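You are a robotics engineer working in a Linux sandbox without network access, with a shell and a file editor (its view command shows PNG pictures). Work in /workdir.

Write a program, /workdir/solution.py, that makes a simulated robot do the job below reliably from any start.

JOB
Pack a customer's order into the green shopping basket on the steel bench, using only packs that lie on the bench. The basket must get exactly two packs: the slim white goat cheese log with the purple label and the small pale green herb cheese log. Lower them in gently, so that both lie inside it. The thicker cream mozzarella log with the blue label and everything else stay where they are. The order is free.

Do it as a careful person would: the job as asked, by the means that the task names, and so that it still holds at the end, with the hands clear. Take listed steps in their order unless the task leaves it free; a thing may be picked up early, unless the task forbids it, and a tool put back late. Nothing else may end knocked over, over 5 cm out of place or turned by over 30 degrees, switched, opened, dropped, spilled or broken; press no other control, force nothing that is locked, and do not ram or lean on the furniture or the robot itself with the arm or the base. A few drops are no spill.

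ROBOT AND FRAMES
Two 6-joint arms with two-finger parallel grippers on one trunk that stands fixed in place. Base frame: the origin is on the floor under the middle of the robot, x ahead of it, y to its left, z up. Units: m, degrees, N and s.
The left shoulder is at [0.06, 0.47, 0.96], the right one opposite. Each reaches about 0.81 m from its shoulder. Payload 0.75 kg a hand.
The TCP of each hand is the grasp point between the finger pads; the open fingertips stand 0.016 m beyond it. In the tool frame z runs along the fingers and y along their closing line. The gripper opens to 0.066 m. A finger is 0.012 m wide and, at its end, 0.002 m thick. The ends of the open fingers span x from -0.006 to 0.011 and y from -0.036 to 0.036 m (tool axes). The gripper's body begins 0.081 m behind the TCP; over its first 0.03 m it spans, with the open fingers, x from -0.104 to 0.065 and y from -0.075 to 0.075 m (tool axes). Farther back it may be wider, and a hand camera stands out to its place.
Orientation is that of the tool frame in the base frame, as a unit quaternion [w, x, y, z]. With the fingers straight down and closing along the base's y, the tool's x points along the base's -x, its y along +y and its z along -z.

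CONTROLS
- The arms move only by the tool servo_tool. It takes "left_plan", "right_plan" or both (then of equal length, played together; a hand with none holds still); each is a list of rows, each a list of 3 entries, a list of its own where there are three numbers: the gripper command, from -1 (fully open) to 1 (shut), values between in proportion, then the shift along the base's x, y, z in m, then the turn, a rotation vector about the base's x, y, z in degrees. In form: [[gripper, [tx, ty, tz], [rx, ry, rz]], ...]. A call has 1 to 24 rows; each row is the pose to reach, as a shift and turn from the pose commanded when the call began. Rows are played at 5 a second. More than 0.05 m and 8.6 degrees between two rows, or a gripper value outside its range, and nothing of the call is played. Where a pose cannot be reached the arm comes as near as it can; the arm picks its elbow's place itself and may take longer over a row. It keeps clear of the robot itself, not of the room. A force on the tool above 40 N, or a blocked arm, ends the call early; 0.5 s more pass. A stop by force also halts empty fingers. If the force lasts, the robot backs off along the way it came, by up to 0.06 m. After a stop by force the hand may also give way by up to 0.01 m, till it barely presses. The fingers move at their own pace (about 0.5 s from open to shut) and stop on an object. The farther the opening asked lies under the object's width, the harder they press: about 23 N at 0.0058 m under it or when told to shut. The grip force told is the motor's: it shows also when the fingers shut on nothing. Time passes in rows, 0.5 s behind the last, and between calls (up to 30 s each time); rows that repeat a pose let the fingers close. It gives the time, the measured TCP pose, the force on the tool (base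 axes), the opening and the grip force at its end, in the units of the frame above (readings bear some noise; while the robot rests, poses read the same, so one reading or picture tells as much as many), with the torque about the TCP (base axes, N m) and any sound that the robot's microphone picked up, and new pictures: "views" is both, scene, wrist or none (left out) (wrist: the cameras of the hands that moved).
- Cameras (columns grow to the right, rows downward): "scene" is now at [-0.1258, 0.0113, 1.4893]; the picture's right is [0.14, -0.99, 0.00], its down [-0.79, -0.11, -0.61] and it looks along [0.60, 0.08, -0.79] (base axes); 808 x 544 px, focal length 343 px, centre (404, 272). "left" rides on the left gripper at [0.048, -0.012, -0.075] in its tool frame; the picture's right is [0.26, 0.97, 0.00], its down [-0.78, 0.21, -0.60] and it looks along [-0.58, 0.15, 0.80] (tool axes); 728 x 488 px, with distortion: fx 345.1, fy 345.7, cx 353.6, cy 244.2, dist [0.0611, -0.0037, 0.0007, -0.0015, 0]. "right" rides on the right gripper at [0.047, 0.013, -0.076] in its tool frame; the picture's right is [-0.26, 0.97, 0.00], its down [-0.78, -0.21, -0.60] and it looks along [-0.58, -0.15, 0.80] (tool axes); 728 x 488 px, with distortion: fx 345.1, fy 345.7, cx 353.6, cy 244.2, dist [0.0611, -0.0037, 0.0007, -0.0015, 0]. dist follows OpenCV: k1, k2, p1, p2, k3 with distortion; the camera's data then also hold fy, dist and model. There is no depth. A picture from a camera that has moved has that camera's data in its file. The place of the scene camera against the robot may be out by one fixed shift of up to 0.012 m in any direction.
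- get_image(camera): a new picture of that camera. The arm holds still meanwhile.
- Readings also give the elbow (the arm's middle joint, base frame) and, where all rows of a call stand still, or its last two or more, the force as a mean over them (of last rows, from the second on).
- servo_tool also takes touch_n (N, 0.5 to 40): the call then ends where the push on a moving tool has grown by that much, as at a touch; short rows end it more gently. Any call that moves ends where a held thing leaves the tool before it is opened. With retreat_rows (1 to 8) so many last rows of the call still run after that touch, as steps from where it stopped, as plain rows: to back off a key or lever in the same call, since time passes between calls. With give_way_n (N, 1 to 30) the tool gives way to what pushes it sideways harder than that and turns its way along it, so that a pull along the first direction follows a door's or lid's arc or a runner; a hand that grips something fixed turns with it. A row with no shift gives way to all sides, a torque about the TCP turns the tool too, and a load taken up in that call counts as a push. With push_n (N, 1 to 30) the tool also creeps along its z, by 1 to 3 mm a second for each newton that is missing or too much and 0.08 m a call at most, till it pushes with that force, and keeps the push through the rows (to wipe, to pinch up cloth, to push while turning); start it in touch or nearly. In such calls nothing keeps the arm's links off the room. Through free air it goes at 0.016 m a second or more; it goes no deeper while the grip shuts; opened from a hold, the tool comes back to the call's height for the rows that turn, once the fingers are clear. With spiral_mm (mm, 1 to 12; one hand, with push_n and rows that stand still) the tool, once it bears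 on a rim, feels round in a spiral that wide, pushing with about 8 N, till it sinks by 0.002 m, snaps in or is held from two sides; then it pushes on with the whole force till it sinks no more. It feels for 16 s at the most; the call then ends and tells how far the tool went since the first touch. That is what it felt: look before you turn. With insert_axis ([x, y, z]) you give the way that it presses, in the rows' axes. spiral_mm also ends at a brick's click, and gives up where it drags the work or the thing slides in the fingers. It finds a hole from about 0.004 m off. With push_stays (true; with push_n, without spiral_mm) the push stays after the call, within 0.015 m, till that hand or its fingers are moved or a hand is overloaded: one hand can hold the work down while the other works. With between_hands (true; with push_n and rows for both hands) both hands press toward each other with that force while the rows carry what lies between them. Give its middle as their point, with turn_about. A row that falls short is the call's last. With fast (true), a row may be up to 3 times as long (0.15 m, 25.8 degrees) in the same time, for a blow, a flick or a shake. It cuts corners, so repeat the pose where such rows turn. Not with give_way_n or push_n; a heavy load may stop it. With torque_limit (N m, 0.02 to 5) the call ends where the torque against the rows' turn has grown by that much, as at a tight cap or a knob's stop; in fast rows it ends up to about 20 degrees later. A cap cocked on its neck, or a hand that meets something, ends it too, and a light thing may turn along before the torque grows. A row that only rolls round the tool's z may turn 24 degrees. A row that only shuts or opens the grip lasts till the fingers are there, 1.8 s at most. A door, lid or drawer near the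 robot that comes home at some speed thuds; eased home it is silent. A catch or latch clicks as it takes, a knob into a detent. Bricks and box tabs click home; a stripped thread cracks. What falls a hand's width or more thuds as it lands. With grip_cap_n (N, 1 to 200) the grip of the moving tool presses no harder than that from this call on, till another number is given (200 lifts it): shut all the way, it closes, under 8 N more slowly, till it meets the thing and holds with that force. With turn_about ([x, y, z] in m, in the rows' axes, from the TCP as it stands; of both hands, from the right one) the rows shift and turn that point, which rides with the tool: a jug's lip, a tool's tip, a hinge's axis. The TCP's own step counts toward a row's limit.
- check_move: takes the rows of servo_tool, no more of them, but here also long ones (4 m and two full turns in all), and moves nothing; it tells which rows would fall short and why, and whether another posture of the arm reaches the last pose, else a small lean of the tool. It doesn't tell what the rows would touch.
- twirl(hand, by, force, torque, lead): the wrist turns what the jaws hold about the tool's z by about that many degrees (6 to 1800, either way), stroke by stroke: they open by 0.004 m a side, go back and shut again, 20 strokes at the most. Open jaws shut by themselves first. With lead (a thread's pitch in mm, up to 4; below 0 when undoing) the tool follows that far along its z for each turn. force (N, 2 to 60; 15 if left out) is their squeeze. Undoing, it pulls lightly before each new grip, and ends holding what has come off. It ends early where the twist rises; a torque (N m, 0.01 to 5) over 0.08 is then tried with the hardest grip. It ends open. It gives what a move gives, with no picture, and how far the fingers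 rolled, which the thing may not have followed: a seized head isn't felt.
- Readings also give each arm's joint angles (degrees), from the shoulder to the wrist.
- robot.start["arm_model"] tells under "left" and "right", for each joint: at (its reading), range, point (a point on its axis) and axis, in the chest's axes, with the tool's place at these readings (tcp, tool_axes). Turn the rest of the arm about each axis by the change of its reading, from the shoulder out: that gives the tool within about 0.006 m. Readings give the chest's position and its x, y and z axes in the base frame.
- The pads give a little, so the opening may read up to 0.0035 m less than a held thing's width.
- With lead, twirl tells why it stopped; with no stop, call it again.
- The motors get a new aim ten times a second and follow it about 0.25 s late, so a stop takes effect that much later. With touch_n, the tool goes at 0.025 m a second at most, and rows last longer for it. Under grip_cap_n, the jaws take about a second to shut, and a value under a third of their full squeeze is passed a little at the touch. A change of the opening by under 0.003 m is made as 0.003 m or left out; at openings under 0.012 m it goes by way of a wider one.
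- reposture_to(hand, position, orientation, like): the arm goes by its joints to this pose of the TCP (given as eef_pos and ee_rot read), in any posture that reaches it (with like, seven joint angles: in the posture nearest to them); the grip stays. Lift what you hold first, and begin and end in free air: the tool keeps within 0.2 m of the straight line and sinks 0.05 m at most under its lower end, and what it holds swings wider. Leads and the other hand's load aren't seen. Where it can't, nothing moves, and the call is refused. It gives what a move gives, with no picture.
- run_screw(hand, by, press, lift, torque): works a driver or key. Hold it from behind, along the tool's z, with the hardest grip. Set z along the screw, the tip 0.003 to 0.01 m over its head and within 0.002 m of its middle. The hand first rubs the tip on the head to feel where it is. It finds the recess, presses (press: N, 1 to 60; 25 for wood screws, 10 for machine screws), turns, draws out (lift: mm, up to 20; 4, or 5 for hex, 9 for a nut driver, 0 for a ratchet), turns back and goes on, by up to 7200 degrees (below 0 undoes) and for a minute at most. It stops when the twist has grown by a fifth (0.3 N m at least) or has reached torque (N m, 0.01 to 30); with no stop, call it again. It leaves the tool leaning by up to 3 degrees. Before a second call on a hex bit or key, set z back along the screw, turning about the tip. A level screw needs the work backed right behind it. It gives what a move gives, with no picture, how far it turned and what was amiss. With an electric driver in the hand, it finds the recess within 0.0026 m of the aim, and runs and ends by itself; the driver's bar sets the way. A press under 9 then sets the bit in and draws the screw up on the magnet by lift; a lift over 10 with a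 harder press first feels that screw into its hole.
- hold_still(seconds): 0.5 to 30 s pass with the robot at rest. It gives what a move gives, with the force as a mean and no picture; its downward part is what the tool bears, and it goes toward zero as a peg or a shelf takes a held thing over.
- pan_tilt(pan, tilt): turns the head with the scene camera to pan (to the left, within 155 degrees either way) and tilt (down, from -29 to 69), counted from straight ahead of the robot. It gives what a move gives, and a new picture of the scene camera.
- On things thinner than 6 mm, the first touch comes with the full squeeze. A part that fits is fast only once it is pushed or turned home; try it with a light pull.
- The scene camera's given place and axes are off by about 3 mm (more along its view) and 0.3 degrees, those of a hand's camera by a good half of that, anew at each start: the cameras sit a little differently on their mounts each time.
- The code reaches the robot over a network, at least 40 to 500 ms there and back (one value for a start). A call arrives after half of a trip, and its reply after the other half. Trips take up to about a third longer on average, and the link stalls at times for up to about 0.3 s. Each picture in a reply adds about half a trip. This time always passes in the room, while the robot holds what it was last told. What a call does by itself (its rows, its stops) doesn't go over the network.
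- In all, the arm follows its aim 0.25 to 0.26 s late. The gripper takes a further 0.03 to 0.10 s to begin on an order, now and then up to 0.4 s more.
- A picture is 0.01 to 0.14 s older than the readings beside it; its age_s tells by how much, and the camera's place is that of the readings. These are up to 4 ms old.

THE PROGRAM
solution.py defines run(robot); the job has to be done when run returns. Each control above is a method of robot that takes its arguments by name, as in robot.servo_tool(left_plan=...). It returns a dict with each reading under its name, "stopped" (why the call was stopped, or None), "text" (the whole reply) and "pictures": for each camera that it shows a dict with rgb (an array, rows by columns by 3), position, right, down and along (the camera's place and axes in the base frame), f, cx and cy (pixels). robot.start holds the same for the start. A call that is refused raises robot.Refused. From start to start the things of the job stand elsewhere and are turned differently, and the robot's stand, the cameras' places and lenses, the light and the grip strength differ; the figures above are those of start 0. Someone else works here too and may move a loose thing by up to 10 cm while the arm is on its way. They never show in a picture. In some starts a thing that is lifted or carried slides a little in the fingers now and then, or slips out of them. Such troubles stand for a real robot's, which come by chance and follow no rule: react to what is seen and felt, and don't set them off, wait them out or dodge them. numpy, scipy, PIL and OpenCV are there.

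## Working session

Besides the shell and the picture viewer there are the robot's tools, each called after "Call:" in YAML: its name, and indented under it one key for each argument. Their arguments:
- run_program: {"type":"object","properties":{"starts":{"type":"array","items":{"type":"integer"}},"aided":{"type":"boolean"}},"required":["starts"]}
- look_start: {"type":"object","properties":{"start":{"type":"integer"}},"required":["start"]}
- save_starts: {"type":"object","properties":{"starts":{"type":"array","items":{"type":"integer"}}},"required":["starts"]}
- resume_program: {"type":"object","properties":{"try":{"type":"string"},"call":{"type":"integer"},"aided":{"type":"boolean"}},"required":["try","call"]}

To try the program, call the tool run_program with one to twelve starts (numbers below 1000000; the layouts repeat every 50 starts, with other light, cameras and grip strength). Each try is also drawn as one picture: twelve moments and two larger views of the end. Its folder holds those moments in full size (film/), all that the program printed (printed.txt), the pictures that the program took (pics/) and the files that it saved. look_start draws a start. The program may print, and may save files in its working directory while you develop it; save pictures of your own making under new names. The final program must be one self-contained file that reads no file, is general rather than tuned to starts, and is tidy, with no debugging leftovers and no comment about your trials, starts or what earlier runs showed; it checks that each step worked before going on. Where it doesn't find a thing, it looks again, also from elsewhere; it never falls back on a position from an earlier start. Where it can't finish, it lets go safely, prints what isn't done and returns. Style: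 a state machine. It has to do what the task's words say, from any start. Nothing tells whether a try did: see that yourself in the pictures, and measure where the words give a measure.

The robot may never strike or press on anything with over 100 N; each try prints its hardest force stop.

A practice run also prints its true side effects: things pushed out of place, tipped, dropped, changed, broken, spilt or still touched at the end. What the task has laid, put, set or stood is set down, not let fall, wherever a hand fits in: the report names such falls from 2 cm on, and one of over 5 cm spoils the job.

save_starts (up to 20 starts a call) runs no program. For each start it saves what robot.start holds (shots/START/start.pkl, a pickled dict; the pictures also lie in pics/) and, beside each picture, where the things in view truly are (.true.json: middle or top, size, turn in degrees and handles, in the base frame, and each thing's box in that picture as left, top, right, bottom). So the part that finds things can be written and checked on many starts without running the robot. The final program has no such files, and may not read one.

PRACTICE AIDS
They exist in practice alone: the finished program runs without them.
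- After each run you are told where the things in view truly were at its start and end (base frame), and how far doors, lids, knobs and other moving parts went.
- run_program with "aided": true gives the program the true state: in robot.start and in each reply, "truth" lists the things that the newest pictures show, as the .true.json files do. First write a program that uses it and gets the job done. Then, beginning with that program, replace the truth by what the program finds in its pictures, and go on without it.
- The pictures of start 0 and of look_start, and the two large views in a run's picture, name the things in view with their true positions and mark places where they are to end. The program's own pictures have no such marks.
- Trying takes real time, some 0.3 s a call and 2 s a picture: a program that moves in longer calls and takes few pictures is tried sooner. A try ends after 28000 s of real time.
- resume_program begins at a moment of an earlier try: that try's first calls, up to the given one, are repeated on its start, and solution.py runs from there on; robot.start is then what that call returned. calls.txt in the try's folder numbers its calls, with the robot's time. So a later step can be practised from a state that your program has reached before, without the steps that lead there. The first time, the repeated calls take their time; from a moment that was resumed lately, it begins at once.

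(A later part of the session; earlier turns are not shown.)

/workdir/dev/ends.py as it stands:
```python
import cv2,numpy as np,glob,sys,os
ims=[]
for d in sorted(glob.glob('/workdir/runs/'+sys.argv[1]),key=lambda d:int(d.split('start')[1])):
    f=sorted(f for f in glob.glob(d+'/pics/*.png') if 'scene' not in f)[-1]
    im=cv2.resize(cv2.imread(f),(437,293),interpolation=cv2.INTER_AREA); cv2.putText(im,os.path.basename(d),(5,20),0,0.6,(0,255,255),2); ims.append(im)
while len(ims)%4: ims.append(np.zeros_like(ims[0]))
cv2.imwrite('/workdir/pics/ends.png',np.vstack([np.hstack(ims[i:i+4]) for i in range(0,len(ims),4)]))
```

View /workdir/pics/ends.png

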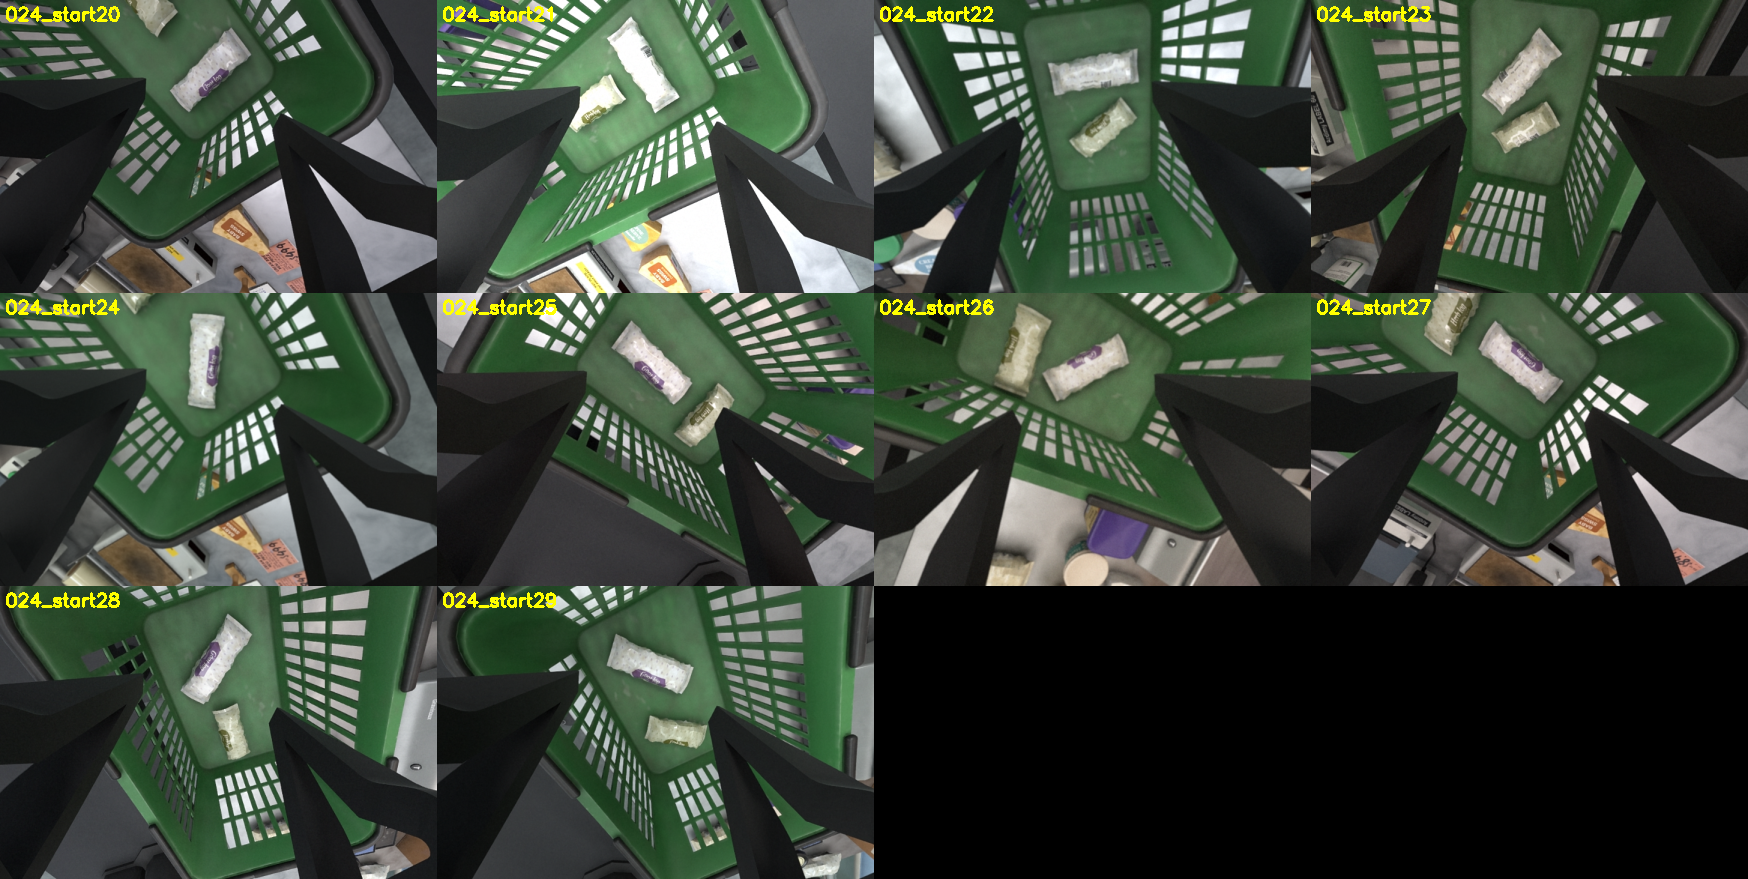

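Call:
run_program:
  starts: [30,31,32,33,34,35,36,37,38,39]
  aided: false

```text
start 30: the program ran to its end; ended at 253 s after 131 calls; force stops 0; side effects: none; picture: runs/025_start30/film.png
truly, at the start (base frame, m): goat log pack middle [0.457, 0.303, 0.821], turned -106.0 degrees; shopping basket middle [0.47, -0.02, 0.915], turned -90.0 degrees; herb log pack middle [0.441, -0.366, 0.821], turned -61.0 degrees; shopping basket right handle middle [0.471, -0.182, 1.034], turned to 90.0 degrees (shut 90.0, open -12.0); mozzarella log pack middle [0.44, -0.49, 0.825], turned 0.0 degrees; shopping basket left handle middle [0.471, 0.142, 1.034], turned to 90.0 degrees (shut 90.0, open -12.0); tub lid middle [0.62, -0.43, 0.851], turned -90.0 degrees
truly, at the end (base frame, m): goat log pack middle [0.454, 0.066, 0.825], turned 180.0 degrees; shopping basket middle [0.47, -0.02, 0.915], turned -90.0 degrees; herb log pack middle [0.463, -0.085, 0.825], turned -40.0 degrees; mozzarella log pack middle [0.44, -0.49, 0.825], turned 0.0 degrees
truly, parts that move: shopping basket right handle turns from 90 (shut) to -12 (open) degrees: 90 at the start, 90 to 90 on the way, 90 at the end; shopping basket left handle turns from 90 (shut) to -12 (open) degrees: 90 at the start, 90 to 90 on the way, 90 at the end; sealer switch turns from -22 (shut) to 22 (open) degrees: -22 at the start, -22 to -22 on the way, -22 at the end; deli scale tare button slides from 0 (shut) to 2 (open) mm: -0 at the start, -0 to -0 on the way, -0 at the end; print button slides from 0 (shut) to 3 (open) mm: -0 at the start, -0 to -0 on the way, -0 at the end; printer switch turns from -22 (shut) to 22 (open) degrees: -22 at the start, -22 to -22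 on the way, -22 at the end
Setback: the goat cheese log isn't under the hand.

start 31: the program ran to its end; ended at 214 s after 117 calls; force stops 0; side effects: none; picture: runs/025_start31/film.png
truly, at the start (base frame, m): goat log pack middle [0.313, 0.317, 0.821], turned 79.0 degrees; shopping basket middle [0.47, -0.02, 0.915], turned -90.0 degrees; herb log pack middle [0.418, -0.358, 0.821], turned -138.0 degrees; shopping basket right handle middle [0.471, -0.182, 1.034], turned to 90.0 degrees (shut 90.0, open -12.0); mozzarella log pack middle [0.44, -0.49, 0.825], turned 0.0 degrees; shopping basket left handle middle [0.471, 0.142, 1.034], turned to 90.0 degrees (shut 90.0, open -12.0); tub lid middle [0.62, -0.43, 0.851], turned -90.0 degrees
truly, at the end (base frame, m): goat log pack middle [0.451, 0.063, 0.825], turned 89.0 degrees; shopping basket middle [0.47, -0.02, 0.915], turned -90.0 degrees; herb log pack middle [0.463, -0.092, 0.825], turned -132.0 degrees; mozzarella log pack middle [0.44, -0.49, 0.825], turned 0.0 degrees
truly, parts that move: shopping basket right handle turns from 90 (shut) to -12 (open) degrees: 90 at the start, 90 to 90 on the way, 90 at the end; shopping basket left handle turns from 90 (shut) to -12 (open) degrees: 90 at the start, 90 to 90 on the way, 90 at the end; sealer switch turns from -22 (shut) to 22 (open) degrees: -22 at the start, -22 to -22 on the way, -22 at the end; deli scale tare button slides from 0 (shut) to 2 (open) mm: -0 at the start, -0 to -0 on the way, -0 at the end; print button slides from 0 (shut) to 3 (open) mm: -0 at the start, -0 to -0 on the way, -0 at the end; printer switch turns from -22 (shut) to 22 (open) degrees: -22 at the start, -22 to -22 on the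 way, -22 at the end

start 32: the program ran to its end; ended at 380 s after 184 calls; force stops 0; side effects: none; picture: runs/025_start32/film.png
truly, at the start (base frame, m): goat log pack middle [0.285, 0.323, 0.821], turned 147.0 degrees; shopping basket middle [0.42, -0.02, 0.915], turned -90.0 degrees; herb log pack middle [0.335, -0.314, 0.821], turned 132.0 degrees; shopping basket right handle middle [0.421, -0.182, 1.034], turned to 90.0 degrees (shut 90.0, open -12.0); mozzarella log pack middle [0.39, -0.49, 0.825], turned 0.0 degrees; shopping basket left handle middle [0.421, 0.142, 1.034], turned to 90.0 degrees (shut 90.0, open -12.0); tub lid middle [0.57, -0.43, 0.851], turned -90.0 degrees; tub lid middle [0.58, -0.56, 0.86], turned -80.0 degrees; tub lid middle [0.575, -0.3, 0.885], turned -90.0 degrees; herb feta tub middle [0.57, -0.43, 0.826], turned -90.0 degrees; grated parmesan tub middle [0.58, -0.56, 0.831], turned -80.0 degrees; spare price tag middle [0.56, 0.52, 0.801], turned -90.0 degrees
truly, at the end (base frame, m): goat log pack middle [0.415, 0.049, 0.825], turned -138.0 degrees; shopping basket middle [0.42, -0.02, 0.915], turned -90.0 degrees; herb log pack middle [0.41, -0.091, 0.825], turned -139.0 degrees; mozzarella log pack middle [0.39, -0.49, 0.825], turned 0.0 degrees; shopping basket right handle middle [0.421, -0.182, 1.034], turned to 90.0 degrees (shut 90.0, open -12.0)
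truly, parts that move: shopping basket right handle turns from 90 (shut) to -12 (open) degrees: 90 at the start, 90 to 90 on the way, 90 at the end; shopping basket left handle turns from 90 (shut) to -12 (open) degrees: 90 at the start, 90 to 90 on the way, 90 at the end; deli scale tare button slides from 0 (shut) to 2 (open) mm: -0 at the start, -0 to -0 on the way, -0 at the end; sealer switch turns from -22 (shut) to 22 (open) degrees: -22 at the start, -22 to -22 on the way, -22 at the end; print button slides from 0 (shut) to 3 (open) mm: -0 at the start, -0 to -0 on the way, -0 at the end; printer switch turns from -22 (shut) to 22 (open) degrees: -22 at the start, -22 to -22 on the way, -22 at the end
Setback: the herb cheese log isn't under the hand.
Setback: a move stopped in row 6 (left hand): the held thing left the tool; the commanded pose is now the measured one.
Setback: a move stopped in row 6 (left hand): the held thing left the tool; the commanded pose is now the measured one.

start 33: the program ran to its end; ended at 219 s after 120 calls; force stops 0; side effects: none; picture: runs/025_start33/film.png
truly, at the start (base frame, m): goat log pack middle [0.42, 0.292, 0.821], turned 15.0 degrees; shopping basket middle [0.42, -0.02, 0.915], turned -90.0 degrees; herb log pack middle [0.276, -0.338, 0.821], turned 97.0 degrees; shopping basket right handle middle [0.421, -0.182, 1.034], turned to 90.0 degrees (shut 90.0, open -12.0); mozzarella log pack middle [0.39, -0.49, 0.825], turned 0.0 degrees; shopping basket left handle middle [0.421, 0.142, 1.034], turned to 90.0 degrees (shut 90.0, open -12.0); tub lid middle [0.57, -0.43, 0.851], turned -90.0 degrees; tub lid middle [0.58, -0.56, 0.86], turned -80.0 degrees; tub lid middle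 [0.575, -0.3, 0.885], turned -90.0 degrees; herb feta tub middle [0.57, -0.43, 0.826], turned -90.0 degrees; grated parmesan tub middle [0.58, -0.56, 0.831], turned -80.0 degrees; spare price tag middle [0.56, 0.52, 0.801], turned -90.0 degrees; expired brined feta tub middle [0.575, -0.3, 0.843], turned -90.0 degrees
truly, at the end (base frame, m): goat log pack middle [0.418, 0.046, 0.825], turned -91.0 degrees; shopping basket middle [0.42, -0.02, 0.915], turned -90.0 degrees; herb log pack middle [0.408, -0.096, 0.825], turned 180.0 degrees; mozzarella log pack middle [0.39, -0.49, 0.825], turned 0.0 degrees; shopping basket right handle middle [0.421, -0.182, 1.034], turned to 90.0 degrees (shut 90.0, open -12.0)
truly, parts that move: shopping basket right handle turns from 90 (shut) to -12 (open) degrees: 90 at the start, 90 to 90 on the way, 90 at the end; shopping basket left handle turns from 90 (shut) to -12 (open) degrees: 90 at the start, 90 to 90 on the way, 90 at the end; deli scale tare button slides from 0 (shut) to 2 (open) mm: -0 at the start, -0 to -0 on the way, -0 at the end; sealer switch turns from -22 (shut) to 22 (open) degrees: -22 at the start, -22 to -22 on the way, -22 at the end; print button slides from 0 (shut) to 3 (open) mm: -0 at the start, -0 to -0 on the way, -0 at the end; printer switch turns from -22 (shut) to 22 (open) degrees: -22 at the start, -22 to -22 on the way, -22 at the end

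start 34: the program ran to its end; ended at 210 s after 117 calls; force stops 0; side effects: none; picture: runs/025_start34/film.png
truly, at the start (base frame, m): goat log pack middle [0.349, 0.407, 0.821], turned -68.0 degrees; shopping basket middle [0.42, -0.02, 0.915], turned -90.0 degrees; herb log pack middle [0.359, -0.342, 0.821], turned 64.0 degrees; shopping basket right handle middle [0.421, -0.182, 1.034], turned to 90.0 degrees (shut 90.0, open -12.0); mozzarella log pack middle [0.39, -0.49, 0.825], turned 0.0 degrees; shopping basket left handle middle [0.421, 0.142, 1.034], turned to 90.0 degrees (shut 90.0, open -12.0); tub lid middle [0.57, -0.43, 0.851], turned -90.0 degrees; tub lid middle [0.58, -0.56, 0.86], turned -80.0 degrees; tub lid middle [0.575, -0.3, 0.885], turned -90.0 degrees; herb feta tub middle [0.57, -0.43, 0.826], turned -90.0 degrees; grated parmesan tub middle [0.58, -0.56, 0.831], turned -80.0 degrees; spare price tag middle [0.56, 0.52, 0.801], turned -90.0 degrees; expired brined feta tub middle [0.575, -0.3, 0.843], turned -90.0 degrees
truly, at the end (base frame, m): goat log pack middle [0.411, 0.038, 0.825], turned 46.0 degrees; shopping basket middle [0.42, -0.02, 0.915], turned -90.0 degrees; herb log pack middle [0.414, -0.09, 0.825], turned 42.0 degrees; mozzarella log pack middle [0.39, -0.49, 0.825], turned 0.0 degrees; shopping basket right handle middle [0.421, -0.182, 1.034], turned to 90.0 degrees (shut 90.0, open -12.0)
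truly, parts that move: shopping basket right handle turns from 90 (shut) to -12 (open) degrees: 90 at the start, 90 to 90 on the way, 90 at the end; shopping basket left handle turns from 90 (shut) to -12 (open) degrees: 90 at the start, 90 to 90 on the way, 90 at the end; deli scale tare button slides from 0 (shut) to 2 (open) mm: -0 at the start, -0 to -0 on the way, -0 at the end; sealer switch turns from -22 (shut) to 22 (open) degrees: -22 at the start, -22 to -22 on the way, -22 at the end; print button slides from 0 (shut) to 3 (open) mm: -0 at the start, -0 to -0 on the way, -0 at the end; printer switch turns from -22 (shut) to 22 (open) degrees: -22 at the start, -22 to -22 on the way, -22 at the end

start 35: the program ran to its end; ended at 290 s after 152 calls; force stops 0; side effects: none; picture: runs/025_start35/film.png
truly, at the start (base frame, m): goat log pack middle [0.299, 0.337, 0.821], turned 14.0 degrees; shopping basket middle [0.433, -0.096, 0.915], turned -175.0 degrees; herb log pack middle [0.282, -0.368, 0.821], turned -166.0 degrees; shopping basket right handle middle [0.272, -0.111, 1.034], turned to 90.0 degrees (shut 90.0, open -12.0); shopping basket left handle middle [0.594, -0.083, 1.034], turned to 90.0 degrees (shut 90.0, open -12.0); spare price tag middle [0.56, 0.47, 0.801], turned -90.0 degrees
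truly, at the end (base frame, m): goat log pack middle [0.467, -0.092, 0.825], turned 137.0 degrees; shopping basket middle [0.433, -0.096, 0.915], turned -175.0 degrees; herb log pack middle [0.357, -0.121, 0.825], turned 146.0 degrees; mozzarella log pack middle [0.39, -0.54, 0.825], turned 0.0 degrees
truly, parts that move: shopping basket right handle turns from 90 (shut) to -12 (open) degrees: 90 at the start, 90 to 90 on the way, 90 at the end; shopping basket left handle turns from 90 (shut) to -12 (open) degrees: 90 at the start, 90 to 90 on the way, 90 at the end; deli scale tare button slides from 0 (shut) to 2 (open) mm: -0 at the start, -0 to -0 on the way, -0 at the end; sealer switch turns from -22 (shut) to 22 (open) degrees: -22 at the start, -22 to -22 on the way, -22 at the end; printer lid turns from 0 (shut) to 80 (open) degrees: -0 at the start, -0 to -0 on the way, -0 at the end
Setback: the herb cheese log isn't under the hand.

start 36: the program ran to its end; ended at 196 s after 117 calls; force stops 0; side effects: none; picture: runs/025_start36/film.png
truly, at the start (base frame, m): goat log pack middle [0.348, 0.371, 0.821], turned 21.0 degrees; shopping basket middle [0.42, 0.03, 0.915], turned -90.0 degrees; herb log pack middle [0.341, -0.29, 0.821], turned -72.0 degrees; shopping basket left handle middle [0.421, 0.192, 1.034], turned to 90.0 degrees (shut 90.0, open -12.0); mozzarella log pack middle [0.39, -0.44, 0.825], turned 0.0 degrees; shopping basket right handle middle [0.421, -0.132, 1.034], turned to 90.0 degrees (shut 90.0, open -12.0); tub lid middle [0.58, -0.51, 0.86], turned -80.0 degrees; tub lid middle [0.57, -0.38, 0.851], turned -90.0 degrees; grated parmesan tub middle [0.58, -0.51, 0.831], turned -80.0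 degrees; herb feta tub middle [0.57, -0.38, 0.826], turned -90.0 degrees; tub lid middle [0.57, -0.65, 0.858], turned -90.0 degrees; fresh cut baby swiss wedge middle [0.578, 0.441, 0.818], turned -80.0 degrees; tub lid middle [0.575, -0.25, 0.885], turned -90.0 degrees
truly, at the end (base frame, m): goat log pack middle [0.415, 0.102, 0.825], turned -45.0 degrees; shopping basket middle [0.42, 0.03, 0.915], turned -90.0 degrees; herb log pack middle [0.411, -0.04, 0.825], turned -39.0 degrees; mozzarella log pack middle [0.39, -0.44, 0.825], turned 0.0 degrees; shopping basket left handle middle [0.421, 0.192, 1.034], turned to 90.0 degrees (shut 90.0, open -12.0)
truly, parts that move: shopping basket left handle turns from 90 (shut) to -12 (open) degrees: 90 at the start, 90 to 90 on the way, 90 at the end; shopping basket right handle turns from 90 (shut) to -12 (open) degrees: 90 at the start, 90 to 90 on the way, 90 at the end; deli scale tare button slides from 0 (shut) to 2 (open) mm: -0 at the start, -0 to -0 on the way, -0 at the end; sealer switch turns from -22 (shut) to 22 (open) degrees: -22 at the start, -22 to -22 on the way, -22 at the end; print button slides from 0 (shut) to 3 (open) mm: -0 at the start, -0 to -0 on the way, -0 at the end; printer switch turns from -22 (shut) to 22 (open) degrees: -22 at the start, -22 to -22 on the way, -22 at the end

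start 37: the program ran to its end; ended at 300 s after 138 calls; force stops 0; side effects: none; picture: runs/025_start37/film.png
truly, at the start (base frame, m): goat log pack middle [0.412, 0.267, 0.821], turned -74.0 degrees; shopping basket middle [0.47, -0.07, 0.915], turned -90.0 degrees; herb log pack middle [0.364, -0.389, 0.821], turned 16.0 degrees; shopping basket right handle middle [0.471, -0.232, 1.034], turned to 90.0 degrees (shut 90.0, open -12.0); mozzarella log pack middle [0.44, -0.54, 0.825], turned 0.0 degrees; shopping basket left handle middle [0.471, 0.092, 1.034], turned to 90.0 degrees (shut 90.0, open -12.0); tub lid middle [0.625, -0.35, 0.885], turned -90.0 degrees; tub lid middle [0.62, -0.48, 0.851], turned -90.0 degrees
truly, at the end (base frame, m): goat log pack middle [0.466, -0.066, 0.825], turned -176.0 degrees; shopping basket middle [0.47, -0.07, 0.915], turned -90.0 degrees; herb log pack middle [0.474, -0.16, 0.825], turned -180.0 degrees; mozzarella log pack middle [0.44, -0.54, 0.825], turned 0.0 degrees; shopping basket right handle middle [0.471, -0.232, 1.034], turned to 90.0 degrees (shut 90.0, open -12.0)
truly, parts that move: shopping basket right handle turns from 90 (shut) to -12 (open) degrees: 90 at the start, 90 to 90 on the way, 90 at the end; shopping basket left handle turns from 90 (shut) to -12 (open) degrees: 90 at the start, 90 to 90 on the way, 90 at the end; deli scale tare button slides from 0 (shut) to 2 (open) mm: -0 at the start, -0 to -0 on the way, -0 at the end; print button slides from 0 (shut) to 3 (open) mm: -0 at the start, -0 to -0 on the way, -0 at the end; sealer switch turns from -22 (shut) to 22 (open) degrees: -22 at the start, -22 to -22 on the way, -22 at the end; printer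 switch turns from -22 (shut) to 22 (open) degrees: -22 at the start, -22 to -22 on the way, -22 at the end

start 38: the program ran to its end; ended at 220 s after 120 calls; force stops 0; side effects: none; picture: runs/025_start38/film.png
truly, at the start (base frame, m): goat log pack middle [0.323, 0.346, 0.821], turned -159.0 degrees; shopping basket middle [0.42, -0.02, 0.915], turned -90.0 degrees; herb log pack middle [0.279, -0.349, 0.821], turned -61.0 degrees; shopping basket right handle middle [0.421, -0.182, 1.034], turned to 90.0 degrees (shut 90.0, open -12.0); mozzarella log pack middle [0.39, -0.49, 0.825], turned 0.0 degrees; shopping basket left handle middle [0.421, 0.142, 1.034], turned to 90.0 degrees (shut 90.0, open -12.0); tub lid middle [0.57, -0.43, 0.851], turned -90.0 degrees; tub lid middle [0.58, -0.56, 0.86], turned -80.0 degrees; tub lid middle [0.575, -0.3, 0.885], turned -90.0 degrees; herb feta tub middle [0.57, -0.43, 0.826], turned -90.0 degrees; grated parmesan tub middle [0.58, -0.56, 0.831], turned -80.0 degrees; spare price tag middle [0.56, 0.52, 0.801], turned -90.0 degrees; expired brined feta tub middle [0.575, -0.3, 0.843], turned -90.0 degrees
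truly, at the end (base frame, m): goat log pack middle [0.414, 0.047, 0.825], turned 90.0 degrees; shopping basket middle [0.42, -0.02, 0.915], turned -90.0 degrees; herb log pack middle [0.404, -0.095, 0.825], turned 1.0 degrees; mozzarella log pack middle [0.39, -0.49, 0.825], turned 0.0 degrees
truly, parts that move: shopping basket right handle turns from 90 (shut) to -12 (open) degrees: 90 at the start, 90 to 90 on the way, 90 at the end; shopping basket left handle turns from 90 (shut) to -12 (open) degrees: 90 at the start, 90 to 90 on the way, 90 at the end; deli scale tare button slides from 0 (shut) to 2 (open) mm: -0 at the start, -0 to -0 on the way, -0 at the end; sealer switch turns from -22 (shut) to 22 (open) degrees: -22 at the start, -22 to -22 on the way, -22 at the end; print button slides from 0 (shut) to 3 (open) mm: -0 at the start, -0 to -0 on the way, -0 at the end; printer switch turns from -22 (shut) to 22 (open) degrees: -22 at the start, -22 to -22 on the way, -22 at the end

start 39: the program ran to its end; ended at 203 s after 117 calls; force stops 0; side effects: none; picture: runs/025_start39/film.png
truly, at the start (base frame, m): goat log pack middle [0.363, 0.331, 0.821], turned 70.0 degrees; shopping basket middle [0.47, -0.02, 0.915], turned -90.0 degrees; herb log pack middle [0.395, -0.32, 0.821], turned -171.0 degrees; shopping basket right handle middle [0.471, -0.182, 1.034], turned to 90.0 degrees (shut 90.0, open -12.0); mozzarella log pack middle [0.44, -0.49, 0.825], turned 0.0 degrees; shopping basket left handle middle [0.471, 0.142, 1.034], turned to 90.0 degrees (shut 90.0, open -12.0); tub lid middle [0.62, -0.43, 0.851], turned -90.0 degrees
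truly, at the end (base frame, m): goat log pack middle [0.446, 0.066, 0.825], turned -178.0 degrees; shopping basket middle [0.47, -0.02, 0.915], turned -90.0 degrees; herb log pack middle [0.476, -0.086, 0.825], turned -98.0 degrees; mozzarella log pack middle [0.44, -0.49, 0.825], turned 0.0 degrees
truly, parts that move: shopping basket right handle turns from 90 (shut) to -12 (open) degrees: 90 at the start, 90 to 90 on the way, 90 at the end; shopping basket left handle turns from 90 (shut) to -12 (open) degrees: 90 at the start, 90 to 90 on the way, 90 at the end; sealer switch turns from -22 (shut) to 22 (open) degrees: -22 at the start, -22 to -22 on the way, -22 at the end; deli scale tare button slides from 0 (shut) to 2 (open) mm: -0 at the start, -0 to -0 on the way, -0 at the end; print button slides from 0 (shut) to 3 (open) mm: -0 at the start, -0 to -0 on the way, -0 at the end
```

```bash
cd /workdir && python3 dev/ends.py '025_*' && for r in 024_start26 024_start29 025_start30 025_start32 025_start35; do echo $r $(ls runs/$r/pics | grep png | grep -v scene | sed -n '19,40p' | sed 's/.png//' | tr '\n' ' '); done
```

```text
024_start26 049_right 053_left 059_right 062_right 065_right 073_right 075_right 078_right 082_right 085_right 091_right 098_right 105_left 107_left 115_left 121_left 124_left 127_left 134_left 136_left 138_left 141_left
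024_start29 047_right 051_left 057_right 060_right 068_right 075_right 078_right 081_right 089_right 091_right 102_right 106_right 112_right 114_right 117_right 124_right 126_right 129_right 132_right 135_right 141_right 147_right
025_start30 049_right 053_left 059_right 062_right 065_right 073_right 075_right 078_right 082_right 085_right 091_right 098_right 105_left 107_left 115_left 121_left 124_left 127_left 134_left 136_left 138_left 141_left
025_start32 050_right 054_left 060_right 063_right 072_right 078_right 081_right 084_right 091_right 094_right 096_right 099_right 103_right 109_right 115_right 121_left 124_left 127_left 134_left 144_left 150_left 152_left
025_start35 047_right 051_left 057_right 060_right 068_right 075_right 077_right 081_right 088_right 090_right 093_right 096_right 099_right 105_right 111_right 117_left 120_left 123_left 130_left 132_left 134_left 139_left
```

View /workdir/pics/ends.png

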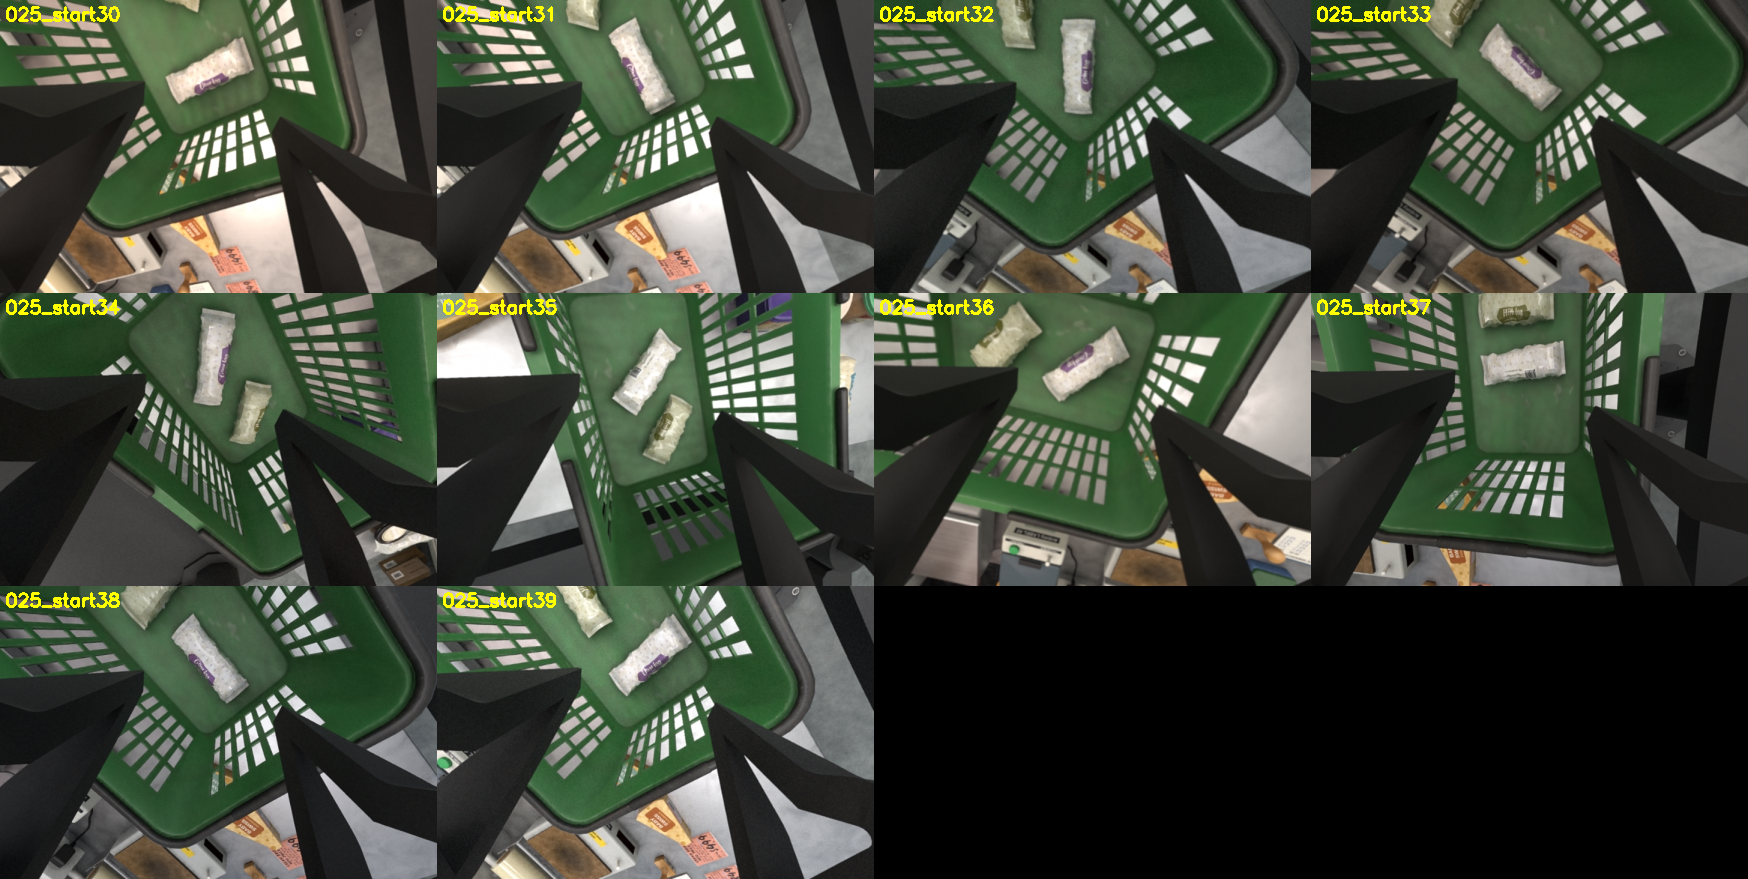

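```bash
cd /workdir && python3 - <<'E'
import cv2,numpy as np
rows=[('024_start26','053_left 105_left 107_left 115_left'),('024_start29','047_right 057_right 060_right 068_right'),('025_start30','053_left 105_left 107_left 115_left'),('025_start32','050_right 060_right 063_right 072_right'),('025_start35','047_right 057_right 060_right 068_right')]
R=[]
for r,fs in rows:
    ims=[]
    for f in fs.split():
        im=cv2.resize(cv2.imread(f'runs/{r}/pics/{f}.png'),(364,244),interpolation=cv2.INTER_AREA); cv2.putText(im,r[4:]+' '+f,(5,18),0,0.55,(0,255,255),2); ims.append(im)
    R.append(np.hstack(ims))
cv2.imwrite('pics/moved.png',np.vstack(R))
E
```

```text
(no output)
```

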